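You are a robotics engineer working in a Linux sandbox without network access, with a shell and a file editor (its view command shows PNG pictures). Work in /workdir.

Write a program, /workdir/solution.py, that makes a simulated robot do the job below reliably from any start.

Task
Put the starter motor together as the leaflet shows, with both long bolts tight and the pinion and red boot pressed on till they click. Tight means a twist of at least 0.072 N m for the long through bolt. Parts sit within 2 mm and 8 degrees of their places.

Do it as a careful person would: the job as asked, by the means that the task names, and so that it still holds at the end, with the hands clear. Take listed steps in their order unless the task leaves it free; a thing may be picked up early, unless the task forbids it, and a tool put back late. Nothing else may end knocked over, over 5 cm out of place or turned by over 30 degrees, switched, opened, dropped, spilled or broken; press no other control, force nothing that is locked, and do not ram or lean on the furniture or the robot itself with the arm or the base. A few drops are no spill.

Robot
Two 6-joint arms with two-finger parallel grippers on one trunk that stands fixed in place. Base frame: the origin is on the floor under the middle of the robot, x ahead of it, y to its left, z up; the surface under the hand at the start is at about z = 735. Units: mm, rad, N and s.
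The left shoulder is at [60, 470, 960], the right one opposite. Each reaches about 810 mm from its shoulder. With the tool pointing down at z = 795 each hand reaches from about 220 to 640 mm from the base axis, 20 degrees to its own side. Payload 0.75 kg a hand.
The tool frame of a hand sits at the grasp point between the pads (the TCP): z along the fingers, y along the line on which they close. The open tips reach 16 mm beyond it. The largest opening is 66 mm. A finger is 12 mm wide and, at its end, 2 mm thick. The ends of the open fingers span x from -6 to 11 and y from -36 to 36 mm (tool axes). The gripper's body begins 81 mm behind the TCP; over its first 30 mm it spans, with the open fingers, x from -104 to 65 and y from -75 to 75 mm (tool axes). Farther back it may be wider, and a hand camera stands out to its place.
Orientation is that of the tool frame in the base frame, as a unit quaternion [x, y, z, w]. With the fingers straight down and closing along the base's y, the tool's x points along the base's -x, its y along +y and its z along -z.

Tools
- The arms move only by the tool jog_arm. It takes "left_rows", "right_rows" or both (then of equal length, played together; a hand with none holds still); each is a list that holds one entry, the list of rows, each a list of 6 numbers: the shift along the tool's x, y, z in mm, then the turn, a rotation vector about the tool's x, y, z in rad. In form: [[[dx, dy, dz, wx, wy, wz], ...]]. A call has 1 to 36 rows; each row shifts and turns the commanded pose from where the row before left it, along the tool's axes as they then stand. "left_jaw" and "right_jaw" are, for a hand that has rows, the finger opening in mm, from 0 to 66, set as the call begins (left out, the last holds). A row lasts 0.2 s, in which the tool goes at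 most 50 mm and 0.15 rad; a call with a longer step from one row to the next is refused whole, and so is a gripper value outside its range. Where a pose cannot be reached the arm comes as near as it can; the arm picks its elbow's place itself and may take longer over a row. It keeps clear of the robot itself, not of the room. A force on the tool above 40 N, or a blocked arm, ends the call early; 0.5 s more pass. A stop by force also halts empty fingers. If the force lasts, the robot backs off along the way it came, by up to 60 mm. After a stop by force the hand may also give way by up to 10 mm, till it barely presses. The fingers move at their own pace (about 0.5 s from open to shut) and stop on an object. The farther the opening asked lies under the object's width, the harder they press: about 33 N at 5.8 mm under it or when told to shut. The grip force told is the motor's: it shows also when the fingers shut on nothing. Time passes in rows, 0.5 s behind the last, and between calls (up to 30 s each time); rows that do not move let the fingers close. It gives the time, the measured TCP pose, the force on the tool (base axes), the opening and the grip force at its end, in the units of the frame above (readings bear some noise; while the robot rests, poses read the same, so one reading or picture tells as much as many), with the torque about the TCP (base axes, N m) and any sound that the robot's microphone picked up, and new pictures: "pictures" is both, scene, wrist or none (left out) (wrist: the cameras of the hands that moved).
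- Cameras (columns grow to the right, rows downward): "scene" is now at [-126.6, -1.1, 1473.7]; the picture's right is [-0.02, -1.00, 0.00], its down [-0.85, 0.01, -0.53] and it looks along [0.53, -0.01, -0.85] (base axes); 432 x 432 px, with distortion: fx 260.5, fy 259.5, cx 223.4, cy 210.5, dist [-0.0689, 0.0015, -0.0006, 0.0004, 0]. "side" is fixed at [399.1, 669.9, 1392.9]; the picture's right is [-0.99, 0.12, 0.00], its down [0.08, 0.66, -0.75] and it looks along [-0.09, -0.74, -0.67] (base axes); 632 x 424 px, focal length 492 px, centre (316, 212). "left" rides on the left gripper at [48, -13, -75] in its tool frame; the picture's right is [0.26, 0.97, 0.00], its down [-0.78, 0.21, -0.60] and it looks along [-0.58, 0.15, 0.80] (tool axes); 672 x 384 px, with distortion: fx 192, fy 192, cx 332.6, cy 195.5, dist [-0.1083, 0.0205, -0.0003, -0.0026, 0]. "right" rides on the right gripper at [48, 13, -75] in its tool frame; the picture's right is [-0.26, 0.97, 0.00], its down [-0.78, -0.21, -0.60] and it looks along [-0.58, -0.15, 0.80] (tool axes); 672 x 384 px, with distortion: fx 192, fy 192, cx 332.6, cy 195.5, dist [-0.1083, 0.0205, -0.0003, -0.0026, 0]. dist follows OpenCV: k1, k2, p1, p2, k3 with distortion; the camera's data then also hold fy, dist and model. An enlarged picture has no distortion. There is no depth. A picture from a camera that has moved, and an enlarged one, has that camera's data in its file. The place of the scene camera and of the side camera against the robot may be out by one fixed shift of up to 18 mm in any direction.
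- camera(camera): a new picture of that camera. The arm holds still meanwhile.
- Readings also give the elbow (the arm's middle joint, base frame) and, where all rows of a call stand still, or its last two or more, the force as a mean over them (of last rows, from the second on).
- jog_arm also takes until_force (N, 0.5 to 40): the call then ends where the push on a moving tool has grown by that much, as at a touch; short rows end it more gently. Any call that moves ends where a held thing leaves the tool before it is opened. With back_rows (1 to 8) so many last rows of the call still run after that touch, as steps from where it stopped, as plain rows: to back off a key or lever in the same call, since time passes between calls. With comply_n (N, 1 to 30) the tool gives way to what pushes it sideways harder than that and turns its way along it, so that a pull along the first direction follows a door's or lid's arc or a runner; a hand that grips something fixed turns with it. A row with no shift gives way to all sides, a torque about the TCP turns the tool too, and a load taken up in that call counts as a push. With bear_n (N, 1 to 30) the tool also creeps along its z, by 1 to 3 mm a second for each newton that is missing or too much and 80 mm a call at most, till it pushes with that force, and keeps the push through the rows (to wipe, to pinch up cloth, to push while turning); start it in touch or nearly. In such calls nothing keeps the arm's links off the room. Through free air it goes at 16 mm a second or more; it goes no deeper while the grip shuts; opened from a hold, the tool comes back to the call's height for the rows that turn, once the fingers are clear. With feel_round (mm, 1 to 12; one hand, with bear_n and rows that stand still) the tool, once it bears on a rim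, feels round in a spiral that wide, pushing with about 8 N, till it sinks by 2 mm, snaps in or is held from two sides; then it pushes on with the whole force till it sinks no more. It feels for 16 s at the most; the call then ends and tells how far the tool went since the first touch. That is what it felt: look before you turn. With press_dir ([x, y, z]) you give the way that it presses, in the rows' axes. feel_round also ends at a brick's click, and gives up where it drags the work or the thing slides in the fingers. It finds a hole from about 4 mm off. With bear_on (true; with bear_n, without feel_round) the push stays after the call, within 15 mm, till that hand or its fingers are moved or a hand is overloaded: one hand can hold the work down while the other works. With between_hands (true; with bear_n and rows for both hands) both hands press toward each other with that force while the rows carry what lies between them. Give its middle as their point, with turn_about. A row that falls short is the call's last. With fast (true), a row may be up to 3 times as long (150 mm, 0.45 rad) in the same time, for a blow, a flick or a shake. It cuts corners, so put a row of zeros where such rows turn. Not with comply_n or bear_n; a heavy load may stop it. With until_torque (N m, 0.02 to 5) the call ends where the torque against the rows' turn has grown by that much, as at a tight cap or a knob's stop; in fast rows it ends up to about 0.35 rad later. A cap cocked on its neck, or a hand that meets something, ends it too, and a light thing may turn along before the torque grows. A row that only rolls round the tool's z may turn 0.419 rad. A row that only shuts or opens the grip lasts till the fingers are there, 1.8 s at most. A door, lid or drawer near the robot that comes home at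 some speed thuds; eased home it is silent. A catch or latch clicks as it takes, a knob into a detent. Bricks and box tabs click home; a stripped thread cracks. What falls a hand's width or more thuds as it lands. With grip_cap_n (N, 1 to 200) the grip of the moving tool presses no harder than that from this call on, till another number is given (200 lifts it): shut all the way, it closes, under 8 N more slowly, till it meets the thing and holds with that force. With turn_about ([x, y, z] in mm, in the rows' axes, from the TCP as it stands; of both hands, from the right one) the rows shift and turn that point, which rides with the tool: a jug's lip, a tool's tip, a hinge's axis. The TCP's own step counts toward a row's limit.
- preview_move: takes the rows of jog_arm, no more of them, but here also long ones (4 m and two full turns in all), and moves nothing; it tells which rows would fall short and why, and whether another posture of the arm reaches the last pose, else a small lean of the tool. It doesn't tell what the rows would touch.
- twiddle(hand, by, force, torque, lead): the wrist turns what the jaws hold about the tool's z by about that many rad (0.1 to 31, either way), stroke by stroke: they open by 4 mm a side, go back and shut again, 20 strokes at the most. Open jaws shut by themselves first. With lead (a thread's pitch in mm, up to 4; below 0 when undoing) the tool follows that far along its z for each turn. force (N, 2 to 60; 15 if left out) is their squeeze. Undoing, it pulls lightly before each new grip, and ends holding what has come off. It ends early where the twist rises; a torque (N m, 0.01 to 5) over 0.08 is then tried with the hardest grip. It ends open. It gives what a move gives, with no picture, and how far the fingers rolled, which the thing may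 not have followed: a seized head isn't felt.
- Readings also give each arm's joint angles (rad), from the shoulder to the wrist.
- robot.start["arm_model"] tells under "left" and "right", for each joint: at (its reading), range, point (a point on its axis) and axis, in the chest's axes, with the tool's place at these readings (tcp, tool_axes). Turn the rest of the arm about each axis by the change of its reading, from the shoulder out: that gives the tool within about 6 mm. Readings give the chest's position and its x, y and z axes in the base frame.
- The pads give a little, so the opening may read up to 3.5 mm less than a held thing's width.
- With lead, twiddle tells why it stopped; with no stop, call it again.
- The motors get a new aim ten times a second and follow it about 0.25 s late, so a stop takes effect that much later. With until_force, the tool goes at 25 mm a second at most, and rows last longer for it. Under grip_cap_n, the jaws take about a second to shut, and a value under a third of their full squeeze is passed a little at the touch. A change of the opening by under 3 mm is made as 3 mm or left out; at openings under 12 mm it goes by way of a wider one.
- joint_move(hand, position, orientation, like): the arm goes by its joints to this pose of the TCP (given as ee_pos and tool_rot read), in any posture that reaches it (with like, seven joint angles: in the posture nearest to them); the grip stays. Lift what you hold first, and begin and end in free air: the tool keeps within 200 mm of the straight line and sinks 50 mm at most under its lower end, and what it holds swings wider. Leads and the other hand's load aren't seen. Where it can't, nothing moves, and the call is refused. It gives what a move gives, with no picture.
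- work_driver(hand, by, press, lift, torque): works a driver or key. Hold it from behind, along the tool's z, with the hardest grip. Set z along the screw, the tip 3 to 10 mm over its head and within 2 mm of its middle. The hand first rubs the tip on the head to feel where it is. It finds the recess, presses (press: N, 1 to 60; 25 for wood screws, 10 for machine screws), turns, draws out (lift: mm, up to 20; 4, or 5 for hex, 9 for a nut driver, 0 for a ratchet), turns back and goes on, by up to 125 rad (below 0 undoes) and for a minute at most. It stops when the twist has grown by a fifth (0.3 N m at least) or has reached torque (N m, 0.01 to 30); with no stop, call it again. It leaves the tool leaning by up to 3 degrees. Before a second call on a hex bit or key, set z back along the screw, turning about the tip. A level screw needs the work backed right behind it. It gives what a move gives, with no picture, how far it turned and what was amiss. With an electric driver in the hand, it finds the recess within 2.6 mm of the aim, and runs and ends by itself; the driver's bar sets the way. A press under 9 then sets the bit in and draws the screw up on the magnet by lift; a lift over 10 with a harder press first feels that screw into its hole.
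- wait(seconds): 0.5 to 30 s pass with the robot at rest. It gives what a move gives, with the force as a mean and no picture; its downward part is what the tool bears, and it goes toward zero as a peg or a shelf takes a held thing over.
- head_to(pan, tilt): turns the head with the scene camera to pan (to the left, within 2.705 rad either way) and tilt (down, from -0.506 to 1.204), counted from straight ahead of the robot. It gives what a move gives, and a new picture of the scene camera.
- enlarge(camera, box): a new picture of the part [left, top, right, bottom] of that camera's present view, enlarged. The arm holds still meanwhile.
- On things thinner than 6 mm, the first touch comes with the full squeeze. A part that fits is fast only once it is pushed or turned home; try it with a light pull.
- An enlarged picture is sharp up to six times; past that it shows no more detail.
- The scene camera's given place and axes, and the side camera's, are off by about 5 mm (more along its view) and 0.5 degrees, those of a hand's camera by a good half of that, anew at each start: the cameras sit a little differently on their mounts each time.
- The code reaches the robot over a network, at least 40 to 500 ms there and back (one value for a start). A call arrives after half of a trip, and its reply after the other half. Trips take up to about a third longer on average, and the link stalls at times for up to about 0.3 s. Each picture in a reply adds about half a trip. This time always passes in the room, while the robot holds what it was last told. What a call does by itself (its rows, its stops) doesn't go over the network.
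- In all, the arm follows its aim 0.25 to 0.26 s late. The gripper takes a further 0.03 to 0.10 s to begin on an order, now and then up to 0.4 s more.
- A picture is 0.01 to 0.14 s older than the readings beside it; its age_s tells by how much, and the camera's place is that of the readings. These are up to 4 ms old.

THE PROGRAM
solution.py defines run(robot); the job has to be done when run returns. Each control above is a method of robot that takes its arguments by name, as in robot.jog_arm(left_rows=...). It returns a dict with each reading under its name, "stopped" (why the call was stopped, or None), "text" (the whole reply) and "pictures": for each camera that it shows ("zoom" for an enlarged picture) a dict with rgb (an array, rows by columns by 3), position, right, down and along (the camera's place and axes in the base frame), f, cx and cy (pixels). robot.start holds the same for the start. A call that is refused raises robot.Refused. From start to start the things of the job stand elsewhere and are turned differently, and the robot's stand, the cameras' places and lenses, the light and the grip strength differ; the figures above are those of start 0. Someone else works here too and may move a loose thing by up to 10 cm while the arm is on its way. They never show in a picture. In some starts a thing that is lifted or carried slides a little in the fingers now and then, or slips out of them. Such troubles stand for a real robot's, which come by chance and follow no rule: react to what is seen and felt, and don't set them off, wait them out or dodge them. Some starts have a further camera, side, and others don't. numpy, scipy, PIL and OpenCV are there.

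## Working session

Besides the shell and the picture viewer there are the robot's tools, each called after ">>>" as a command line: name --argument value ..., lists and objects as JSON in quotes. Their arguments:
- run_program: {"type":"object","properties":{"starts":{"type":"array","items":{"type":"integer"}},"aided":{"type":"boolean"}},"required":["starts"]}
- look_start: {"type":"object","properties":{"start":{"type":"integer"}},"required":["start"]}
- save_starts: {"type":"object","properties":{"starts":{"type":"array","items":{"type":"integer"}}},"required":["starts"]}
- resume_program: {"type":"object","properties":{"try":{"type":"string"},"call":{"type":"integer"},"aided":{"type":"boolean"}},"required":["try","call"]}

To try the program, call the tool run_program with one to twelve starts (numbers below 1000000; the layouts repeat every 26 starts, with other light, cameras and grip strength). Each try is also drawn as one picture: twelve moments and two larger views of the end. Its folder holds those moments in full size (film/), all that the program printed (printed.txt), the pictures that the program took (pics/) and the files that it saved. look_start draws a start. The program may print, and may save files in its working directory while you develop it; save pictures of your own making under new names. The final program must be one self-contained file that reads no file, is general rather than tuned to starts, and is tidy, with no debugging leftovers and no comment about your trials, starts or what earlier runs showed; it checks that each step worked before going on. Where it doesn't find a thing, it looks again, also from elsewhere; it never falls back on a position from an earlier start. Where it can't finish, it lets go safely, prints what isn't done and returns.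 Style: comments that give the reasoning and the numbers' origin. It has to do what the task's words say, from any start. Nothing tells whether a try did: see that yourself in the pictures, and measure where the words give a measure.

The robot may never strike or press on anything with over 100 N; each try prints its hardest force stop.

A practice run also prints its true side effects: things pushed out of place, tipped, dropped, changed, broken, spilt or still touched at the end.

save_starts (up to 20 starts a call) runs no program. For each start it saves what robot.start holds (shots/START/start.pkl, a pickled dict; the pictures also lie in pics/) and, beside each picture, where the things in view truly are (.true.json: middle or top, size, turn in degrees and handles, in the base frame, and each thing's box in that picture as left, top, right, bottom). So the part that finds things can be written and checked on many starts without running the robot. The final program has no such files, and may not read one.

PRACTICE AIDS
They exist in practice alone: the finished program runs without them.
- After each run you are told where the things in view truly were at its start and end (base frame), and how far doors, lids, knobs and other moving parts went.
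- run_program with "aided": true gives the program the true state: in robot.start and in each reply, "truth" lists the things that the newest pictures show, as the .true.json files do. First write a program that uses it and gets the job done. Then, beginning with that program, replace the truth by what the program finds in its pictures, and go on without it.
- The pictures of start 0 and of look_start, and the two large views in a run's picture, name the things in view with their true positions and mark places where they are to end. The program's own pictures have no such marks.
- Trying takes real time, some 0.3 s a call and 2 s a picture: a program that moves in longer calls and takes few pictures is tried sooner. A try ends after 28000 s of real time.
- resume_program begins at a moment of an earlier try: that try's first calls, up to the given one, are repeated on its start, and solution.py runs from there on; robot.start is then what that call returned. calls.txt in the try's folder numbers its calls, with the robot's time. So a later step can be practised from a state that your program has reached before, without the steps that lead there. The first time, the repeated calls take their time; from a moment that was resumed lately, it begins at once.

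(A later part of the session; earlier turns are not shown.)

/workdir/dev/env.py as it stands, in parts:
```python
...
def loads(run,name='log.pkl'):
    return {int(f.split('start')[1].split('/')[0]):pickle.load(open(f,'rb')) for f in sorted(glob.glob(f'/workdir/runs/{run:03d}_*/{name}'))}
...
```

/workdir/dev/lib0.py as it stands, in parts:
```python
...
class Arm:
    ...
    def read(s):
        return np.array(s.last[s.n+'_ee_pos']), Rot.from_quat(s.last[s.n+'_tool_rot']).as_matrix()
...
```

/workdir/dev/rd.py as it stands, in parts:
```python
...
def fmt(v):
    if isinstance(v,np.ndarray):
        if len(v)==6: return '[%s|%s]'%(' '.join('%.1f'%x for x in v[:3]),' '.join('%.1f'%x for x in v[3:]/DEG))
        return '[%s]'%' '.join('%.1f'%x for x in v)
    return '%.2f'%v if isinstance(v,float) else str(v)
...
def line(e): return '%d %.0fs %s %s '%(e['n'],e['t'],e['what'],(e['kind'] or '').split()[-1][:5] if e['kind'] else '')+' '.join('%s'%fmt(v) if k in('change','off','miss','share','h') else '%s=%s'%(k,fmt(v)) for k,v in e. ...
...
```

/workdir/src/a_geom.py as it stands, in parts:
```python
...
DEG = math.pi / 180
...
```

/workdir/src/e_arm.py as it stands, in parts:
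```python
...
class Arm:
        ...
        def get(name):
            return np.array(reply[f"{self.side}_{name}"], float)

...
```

>>> run_program --starts '[0,2,4]'

```text
start 0: the program ran to its end; ended at 308 s after 166 calls; force stops 0; side effects: none; picture: runs/022_start0/film.png
truly, at the start (base frame, mm): starter end bracket middle [412.0, -30.0, 756.0], turned -90.0 degrees; ball bearing middle [355.0, 70.0, 756.0], turned -90.0 degrees; brown brush holder middle [355.0, 145.0, 758.0], turned -90.0 degrees; carbon brush middle [484.0, -100.0, 751.0], turned 160.0 degrees; carbon brush middle [507.0, 285.0, 741.0], turned 46.0 degrees; starter armature middle [515.0, 226.0, 795.0], turned 148.0 degrees; red seal ring middle [355.0, 225.0, 754.0], turned -90.0 degrees; black magnet housing middle [356.0, 310.0, 763.0], turned -54.0 degrees; brass shim middle [355.0, -125.0, 754.0], turned -90.0 degrees; starter nose cover middle [393.0, -205.0, 756.0], turned 12.0 degrees; long through bolt middle [485.0, -235.0, 782.0], turned -90.0 degrees; long through bolt middle [485.0, -285.0, 782.0], turned -90.0 degrees; steel pinion middle [557.0, 29.0, 741.0], turned 46.0 degrees; red terminal boot middle [323.0, 73.0, 752.0], turned -171.0 degrees; starter parts board middle [385.0, -30.0, 765.0], turned -90.0 degrees; green cross screwdriver middle [280.0, -180.0, 760.0], turned -90.0 degrees
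truly, at the end (base frame, mm): starter end bracket middle [417.0, -30.0, 756.0], turned -91.0 degrees; ball bearing middle [415.0, -30.0, 756.0], turned -124.0 degrees; brown brush holder middle [414.0, -30.0, 763.0], turned -90.0 degrees; carbon brush middle [484.0, -100.0, 751.0], turned 160.0 degrees; carbon brush middle [582.0, 307.0, 741.0], turned 50.0 degrees; starter armature middle [515.0, 226.0, 795.0], turned 148.0 degrees; red seal ring middle [355.0, 225.0, 754.0], turned -90.0 degrees; black magnet housing middle [356.0, 310.0, 763.0], turned -54.0 degrees; brass shim middle [355.0, -125.0, 754.0], turned -90.0 degrees; starter nose cover middle [393.0, -205.0, 756.0], turned 12.0 degrees; long through bolt middle [485.0, -235.0, 782.0], turned -90.0 degrees; long through bolt middle [485.0, -285.0, 782.0], turned -90.0 degrees; steel pinion middle [557.0, 29.0, 741.0], turned 46.0 degrees; red terminal boot middle [322.0, 74.0, 753.0], turned 171.0 degrees; orange work shirt middle [589.0, 495.0, 781.0], its own corners (two of the hem, then the upper outer ends) [[549.0, 535.0, 737.0], [483.0, 460.0, 737.0], [605.0, 435.0, 736.0], [513.0, 601.0, 736.0]], the middle of its top edge [590.0, 497.0, 737.0], 12% lying open; yellow patch lead middle [514.0, -515.0, 737.0]
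Traceback (most recent call last):
  File "solution.py", line 1877, in run
    job.assemble(step); save(robot)
    ~~~~~~~~~~~~^^^^^^
  File "solution.py", line 1813, in assemble
    self.pick(part, plan, step.squeeze)
    ~~~~~~~~~^^^^^^^^^^^^^^^^^^^^^^^^^^
  File "solution.py", line 1646, in pick
    raise Trouble(f"the {kind.name} is not where it was")
<run_path>.Trouble: the brush is not where it was

cpu 36

start 2: the program ran to its end; ended at 490 s after 328 calls; force stops 0; side effects: st armature is still touched; picture: runs/022_start2/film.png
truly, at the start (base frame, mm): starter end bracket middle [412.0, 20.0, 756.0], turned -90.0 degrees; ball bearing middle [355.0, 120.0, 756.0], turned -90.0 degrees; brown brush holder middle [355.0, 195.0, 758.0], turned -90.0 degrees; carbon brush middle [554.0, -65.0, 741.0], turned 45.0 degrees; carbon brush middle [314.0, 347.0, 741.0], turned -153.0 degrees; starter armature middle [477.0, 304.0, 795.0], turned 65.0 degrees; red seal ring middle [355.0, 275.0, 754.0], turned -90.0 degrees; black magnet housing middle [437.0, 206.0, 773.0], turned 78.0 degrees; brass shim middle [355.0, -75.0, 754.0], turned -90.0 degrees; starter nose cover middle [365.0, -150.0, 756.0], turned -90.0 degrees; long through bolt middle [485.0, -185.0, 782.0], turned -90.0 degrees; long through bolt middle [485.0, -235.0, 782.0], turned -90.0 degrees; steel pinion middle [458.0, -67.0, 751.0], turned -17.0 degrees; red terminal boot middle [442.0, -120.0, 752.0], turned -167.0 degrees; green cross screwdriver middle [280.0, -130.0, 760.0], turned -90.0 degrees; starter parts board middle [385.0, 20.0, 765.0], turned -90.0 degrees
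truly, at the end (base frame, mm): starter end bracket middle [405.0, 35.0, 756.0], turned -96.0 degrees; ball bearing middle [403.0, 35.0, 756.0], turned -108.0 degrees; brown brush holder middle [404.0, 35.0, 763.0], turned -95.0 degrees; carbon brush middle [402.0, 20.0, 766.0], turned 85.0 degrees; carbon brush middle [405.0, 49.0, 766.0], turned 85.0 degrees; starter armature middle [403.0, 35.0, 798.0], turned 33.0 degrees; red seal ring middle [355.0, 275.0, 754.0], turned -90.0 degrees; black magnet housing middle [437.0, 206.0, 773.0], turned 78.0 degrees; brass shim middle [355.0, -75.0, 754.0], turned -90.0 degrees; starter nose cover middle [365.0, -150.0, 756.0], turned -90.0 degrees; long through bolt middle [485.0, -185.0, 782.0], turned -90.0 degrees; long through bolt middle [485.0, -235.0, 782.0], turned -90.0 degrees; steel pinion middle [458.0, -67.0, 751.0], turned -17.0 degrees; red terminal boot middle [442.0, -120.0, 752.0], turned -167.0 degrees; starter parts board middle [385.0, 20.0, 765.0], turned -90.0 degrees; green cross screwdriver middle [280.0, -130.0, 760.0], turned -90.0 degrees
Traceback (most recent call last):
  File "solution.py", line 1877, in run
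    job.assemble(step); save(robot)
    ~~~~~~~~~~~~^^^^^^
  File "solution.py", line 1814, in assemble
    self.insert(step, plan)
    ~~~~~~~~~~~^^^^^^^^^^^^
  File "solution.py", line 1772, in insert
    raise Trouble(f"the {step.kind.name} does not go in")
<run_path>.Trouble: the armature does not go in

cpu 51

start 4: the program ran to its end; ended at 546 s after 328 calls; force stops 0; side effects: st armature is still touched; picture: runs/022_start4/film.png
truly, at the start (base frame, mm): starter end bracket middle [406.0, -43.0, 756.0], turned -91.0 degrees; ball bearing middle [351.0, 58.0, 756.0], turned -91.0 degrees; brown brush holder middle [353.0, 133.0, 758.0], turned -91.0 degrees; carbon brush middle [448.0, -167.0, 751.0], turned 155.0 degrees; carbon brush middle [468.0, 117.0, 751.0], turned -44.0 degrees; starter armature middle [538.0, 180.0, 785.0], turned 175.0 degrees; red seal ring middle [354.0, 213.0, 754.0], turned -91.0 degrees; black magnet housing middle [434.0, 218.0, 773.0], turned 35.0 degrees; brass shim middle [347.0, -137.0, 754.0], turned -91.0 degrees; starter nose cover middle [356.0, -212.0, 756.0], turned -91.0 degrees; long through bolt middle [475.0, -249.0, 782.0], turned -91.0 degrees; long through bolt middle [474.0, -299.0, 782.0], turned -91.0 degrees; steel pinion middle [548.0, -15.0, 741.0], turned -95.0 degrees; red terminal boot middle [487.0, -50.0, 752.0], turned -61.0 degrees; yellow patch lead middle [514.0, -515.0, 737.0]; green cross screwdriver middle [271.0, -190.0, 760.0], turned -91.0 degrees
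truly, at the end (base frame, mm): starter end bracket middle [414.0, -38.0, 756.0], turned -94.0 degrees; ball bearing middle [412.0, -38.0, 756.0], turned -130.0 degrees; brown brush holder middle [413.0, -38.0, 763.0], turned -95.0 degrees; carbon brush middle [414.0, -24.0, 766.0], turned -95.0 degrees; carbon brush middle [412.0, -52.0, 766.0], turned -95.0 degrees; starter armature middle [412.0, -38.0, 798.0], turned 115.0 degrees; red seal ring middle [354.0, 213.0, 754.0], turned -91.0 degrees; black magnet housing middle [434.0, 218.0, 773.0], turned 35.0 degrees; brass shim middle [348.0, -137.0, 754.0], turned -91.0 degrees; starter nose cover middle [356.0, -212.0, 756.0], turned -91.0 degrees; long through bolt middle [475.0, -249.0, 782.0], turned -91.0 degrees; long through bolt middle [474.0, -299.0, 782.0], turned -91.0 degrees; steel pinion middle [548.0, -15.0, 741.0], turned -95.0 degrees; red terminal boot middle [488.0, -49.0, 753.0], turned 23.0 degrees; starter parts board middle [379.0, -43.0, 765.0], turned -91.0 degrees; green cross screwdriver middle [271.0, -191.0, 760.0], turned -91.0 degrees
Traceback (most recent call last):
  File "solution.py", line 1877, in run
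    job.assemble(step); save(robot)
    ~~~~~~~~~~~~^^^^^^
  File "solution.py", line 1814, in assemble
    self.insert(step, plan)
    ~~~~~~~~~~~^^^^^^^^^^^^
  File "solution.py", line 1772, in insert
    raise Trouble(f"the {step.kind.name} does not go in")
<run_path>.Trouble: the armature does not go in

cpu 49
```

```bash
cd /workdir && cat > dev/br.py <<'E'
"""br.py RUN [starts]: one line per part"""
exec(open('/workdir/dev/rd.py').read().split("if __name__")[0])
D=loads(int(sys.argv[1])); want=[int(a) for a in sys.argv[2:]]
for s,d in D.items():
    if want and s not in want: continue
    print('== start',s); out=''; low=[]
    for e in d['log']:
        if e['tag']=='call' and e['text'] and e['name']!='joint_move' and (e['reply'].get('stopped') or e['name']=='twiddle' or 'sound' in e['reply']): out+=' <%d %s %s>'%(e['n'],e['reply'].get('stopped') or '',e['reply'].get('sound') or '')
        if e['tag']!='note': continue
        w=e['what']
        if w in('plan','detour'): print(out); out='%d %ds %s%s %s%d/%.0f'%(e['n'],e['t'],'*' if w=='detour' else '',e['kind'].split()[-1][:4],e['arm'][0],e['lean'],e['cost'])
        elif w in('locate','pregrasp') and e['share']<.45: out+=' %s%.2f'%(w[:3],e['share'])
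        elif w=='shut': out+=' w%.1f'%e['width']
        elif w=='hold' and (e['share']<.42 or np.abs(e['change'][:3]).max()>1.5 or np.abs(e['change'][3:]).max()>3*DEG): out+=' H%d%s%.2f'%(e['n'],fmt(e['change']),e['share'])
        elif w=='motor' and e['share']<.42: out+=' M%d:%.2f'%(e['n'],e['share'])
        elif w=='settled': out+=' |'
        elif w=='lower': out+=' %.1f'%e['h']
        elif w=='inspect': out+=' => %s %.2f'%(fmt(e['off']),e['share'])
        elif w not in('locate','pregrasp','grasp','hold','motor','refit','view'): out+=' {'+line(e)+'}'
    print(out)
E
python3 dev/br.py 22; python3 dev/rd.py 22 4 225-262
```

```text
== start 0

59 129s bear r24/4 w20.9 | 5.2 4.3 4.3 H88[-0.9 -0.1 0.1|0.2 -11.4 -0.3]0.64 | 5.5 4.9 H96[-0.5 -0.2 0.1|0.8 -4.8 -0.3]0.65 | 2.8 2.9 => [-0.2 -0.0 0.8|-0.4 0.7 -29.2] 0.68
112 220s hold l24/6 w14.8 H122[0.8 0.0 0.7|-0.1 3.5 0.1]0.52 | 6.4 6.0 | 6.7 6.7 | 6.4 6.4 | 2.1 0.3 => [-0.3 0.0 0.0|-0.0 0.1 0.0] 0.56
164 300s brus l24/8 pre0.03
== start 2

59 120s bear l12/1 w21.0 | 2.3 0.8 0.8 => [-0.6 0.2 0.8|0.3 0.4 -15.6] 0.68
88 159s hold l12/2 w14.7 | 4.6 1.1 0.5 => [0.4 -0.1 0.3|-0.0 -0.1 0.7] 0.59
116 201s brus l12/4 w8.8 | 7.0 7.0 | 4.8 1.0 0.9 => [0.7 0.1 1.0|-0.8 2.1 0.2] 0.58
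154 262s brus r30/5 w11.2 | 8.4 8.1 | 8.7 8.1 | 8.4 8.2 | 8.2 8.2 | 8.4 7.4 7.1 H208[-3.9 -0.2 1.9|-4.1 -13.5 -2.2]0.63 | 3.8 1.3 1.3 => [0.0 0.4 1.2|-0.6 -0.9 178.8] 0.62
225 358s arma l12/1 w35.3 | 11.4 4.3 2.3 2.1 | 2.5 | 2.4 2.6 | 2.1 2.6 | 2.6 2.4 H285[1.6 -0.2 -0.2|0.2 2.5 -0.2]0.52 | 1.9 2.0 | 1.9 1.8 | 2.1 2.0 | 1.8 1.8 | 2.0 1.9
== start 4

59 128s bear r24/3 w21.1 | 4.6 2.6 2.3 M84:0.36 => [0.2 -0.2 0.6|-1.3 1.0 -31.3] 0.66
88 181s hold l24/7 w14.6 | 6.7 6.4 | 3.8 0.5 0.6 => [-0.3 0.1 0.3|0.1 0.1 179.0] 0.59
127 240s brus l18/17 w11.2 | 7.9 2.1 2.1 => [0.6 -30.1 1.8|-0.6 -0.2 -0.3] 0.58
164 302s brus r12/2 w11.2 | 7.8 7.3 | 7.8 7.4 | 7.6 7.2 | 7.8 7.4 | 7.5 1.4 1.2 => [0.9 29.5 1.8|0.3 -1.2 179.3] 0.59
227 400s arma l30/3 w34.6 M238:0.40 | 8.4 2.4 2.5 | 2.3 | 2.7 | 2.4 2.5 | 2.5 2.5 | 2.5 2.5 | 2.6 2.5 | 2.6 2.6 | 2.8 2.8 | 2.4 2.4
227 401s locate armat 0.52
227 401s plan armat cost=3.26 arm=left lean=30
229 406s pregrasp armat 0.50
231 410s grasp armat [0.1 0.1 -0.2]
233 413s shut armat width=34.60
235 415s hold armat [-0.5 -0.1 -0.1|-0.1 -0.6 0.1] 0.50
237 421s hold armat [0.1 0.1 0.3|0.0 0.4 -0.0] 0.47
238 421s motor brack [-0.0 -0.1 0.3|0.3 0.2 -0.1] 0.40
241 426s hold armat [-0.2 0.1 0.0|-0.1 -0.2 0.1] 0.48
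242 426s motor brack [0.1 0.1 0.1|-0.0 0.0 -0.0] 0.44
246 433s settled armat [-0.6 1.3 -0.6] offset=0
   lower 8.4(-1.6,0.9) 2.4(-0.2,0.2) 2.5(1.2,-2.2)
251 439s hold armat [0.9 -0.3 -0.5|0.2 1.2 -0.3] 0.47
252 439s motor brack [-0.4 1.6 -0.1|-0.0 0.0 -0.3] 0.48
256 447s settled armat [-0.5 1.7 -2.9] offset=0
   lower 2.3(1.8,-1.3)
259 450s hold armat [0.1 0.2 -0.1|-0.0 0.3 0.1] 0.48
260 450s motor brack [0.5 0.8 -0.0|0.0 -0.0 -0.2] 0.48
```

```bash
cd /workdir && rm -f /tmp/a.png; python3 dev/rd.py 22 2 154-224 | grep -v refit; python3 dev/rd.py 22 4 164-226 hold| grep -v refit
```

```text
154 263s locate brush 0.65
154 263s plan brush cost=5.45 arm=right lean=30
156 266s pregrasp brush 0.47
159 270s grasp brush [-0.7 -0.0 -0.2]
161 273s shut brush width=11.20
163 275s hold brush [-0.1 0.5 0.1|2.4 -0.1 2.3] 0.47
165 279s hold brush [0.0 -0.2 0.0|1.4 0.2 0.9] 0.46
166 279s motor brack [0.6 -0.5 -0.1|-0.0 -0.1 0.1] 0.50
169 283s hold brush [0.1 -0.4 -0.2|2.6 -0.3 1.3] 0.53
170 283s motor brack [-0.1 0.2 0.0|0.0 0.0 0.0] 0.57
171 286s settled brush [-0.3 -0.0 -0.7] offset=0
   lower 8.4(1.0,2.0) 8.1(1.2,1.8)
175 290s hold brush [-0.5 0.2 0.1|-1.3 -1.8 0.3] 0.47
176 290s motor brack [-0.1 -0.2 0.3|0.0 -0.0 -0.1] 0.46
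178 294s settled brush [-0.3 -0.0 0.2] offset=0
   lower 8.7(1.2,0.7) 8.1(2.1,1.9)
182 298s hold brush [-0.0 0.4 -0.1|-1.9 -0.4 -1.1] 0.47
183 298s motor brack [0.2 0.1 -0.1|0.0 0.0 0.0] 0.53
185 302s settled brush [0.1 -0.6 -0.5] offset=-0.60
   lower 8.4(0.8,-0.1) 8.2(1.3,0.5)
189 306s hold brush [-0.2 0.0 0.2|-0.5 -0.3 0.3] 0.47
190 306s motor brack [-0.3 0.3 -0.2|-0.1 -0.0 -0.0] 0.51
194 313s settled brush [0.1 -0.1 -0.7] offset=0.60
   lower 8.2(0.3,1.2) 8.2(1.8,2.2)
198 318s hold brush [0.1 0.5 -0.4|-2.4 -0.1 -0.3] 0.47
199 318s motor brack [-0.0 -0.1 0.1|0.0 0.1 0.1] 0.55
203 324s settled brush [0.0 0.2 0.3] offset=0
   lower 8.4(1.3,1.0) 7.4(2.3,0.9) 7.1(2.7,1.3)
208 330s hold brush [-3.9 -0.2 1.9|-4.1 -13.5 -2.2] 0.63
209 330s motor brack [0.6 0.4 -0.2|-0.0 -0.0 -0.0] 0.48
213 338s settled brush [0.8 -1.1 -0.0] offset=-1.10
   lower 3.8(-0.2,-2.4) 1.3(0.6,-1.4) 1.3(1.5,-0.2)
221 349s motor brack [-0.8 0.0 0.2|0.1 0.1 -0.3] 0.47
222 349s inspect brush [0.0 0.4 1.2|-0.6 -0.9 178.8] 0.62
164 302s locate brush 0.67
164 302s plan brush cost=1.92 arm=right lean=12
166 308s pregrasp brush 0.66
168 312s grasp brush [-0.6 0.2 0.1]
170 315s shut brush width=11.20
172 317s hold brush [-0.7 -0.1 -0.1|0.4 0.3 0.4] 0.63
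174 324s hold brush [-0.1 -0.0 0.2|0.2 0.1 0.2] 0.59
175 324s motor brack [-0.2 0.0 -0.4|-0.3 -0.1 0.1] 0.44
178 329s hold brush [0.1 0.2 -0.2|-1.8 0.1 -1.1] 0.63
179 329s motor brack [0.2 -0.1 0.1|0.0 0.0 0.0] 0.56
183 336s settled brush [1.0 0.6 1.4] offset=0
   lower 7.8(1.4,1.0) 7.3(1.9,2.1)
187 341s hold brush [-0.1 -0.1 0.2|0.3 -0.1 -0.0] 0.64
188 341s motor brack [-0.2 0.2 -0.3|-0.2 -0.2 -0.1] 0.50
190 345s settled brush [-0.2 -0.2 0.2] offset=0
   lower 7.8(0.7,1.3) 7.4(1.6,2.1)
194 350s hold brush [0.1 0.1 -0.1|-0.2 0.3 -0.1] 0.60
195 350s motor brack [0.1 -0.3 0.1|0.1 0.0 0.0] 0.52
197 354s settled brush [0.1 -0.4 -0.8] offset=-0.60
   lower 7.6(1.3,0.5) 7.2(0.9,0.7)
201 359s hold brush [0.3 -0.3 -0.4|1.8 1.9 0.1] 0.60
202 359s motor brack [0.1 0.3 -0.1|0.0 0.1 0.1] 0.51
206 366s settled brush [0.2 0.3 0.8] offset=0.60
   lower 7.8(1.4,1.5) 7.4(2.2,2.9)
210 371s hold brush [0.0 0.0 0.0|-0.1 0.1 -0.1] 0.60
211 371s motor brack [-0.3 -0.2 0.1|-0.1 -0.0 -0.1] 0.51
215 379s settled brush [1.0 0.2 0.7] offset=0
   lower 7.5(-0.6,-0.5) 1.4(0.0,-1.1) 1.2(1.3,1.1)
223 390s motor brack [1.2 0.5 0.1|0.1 0.2 -0.4] 0.45
224 390s inspect brush [0.9 29.5 1.8|0.3 -1.2 179.3] 0.59
```

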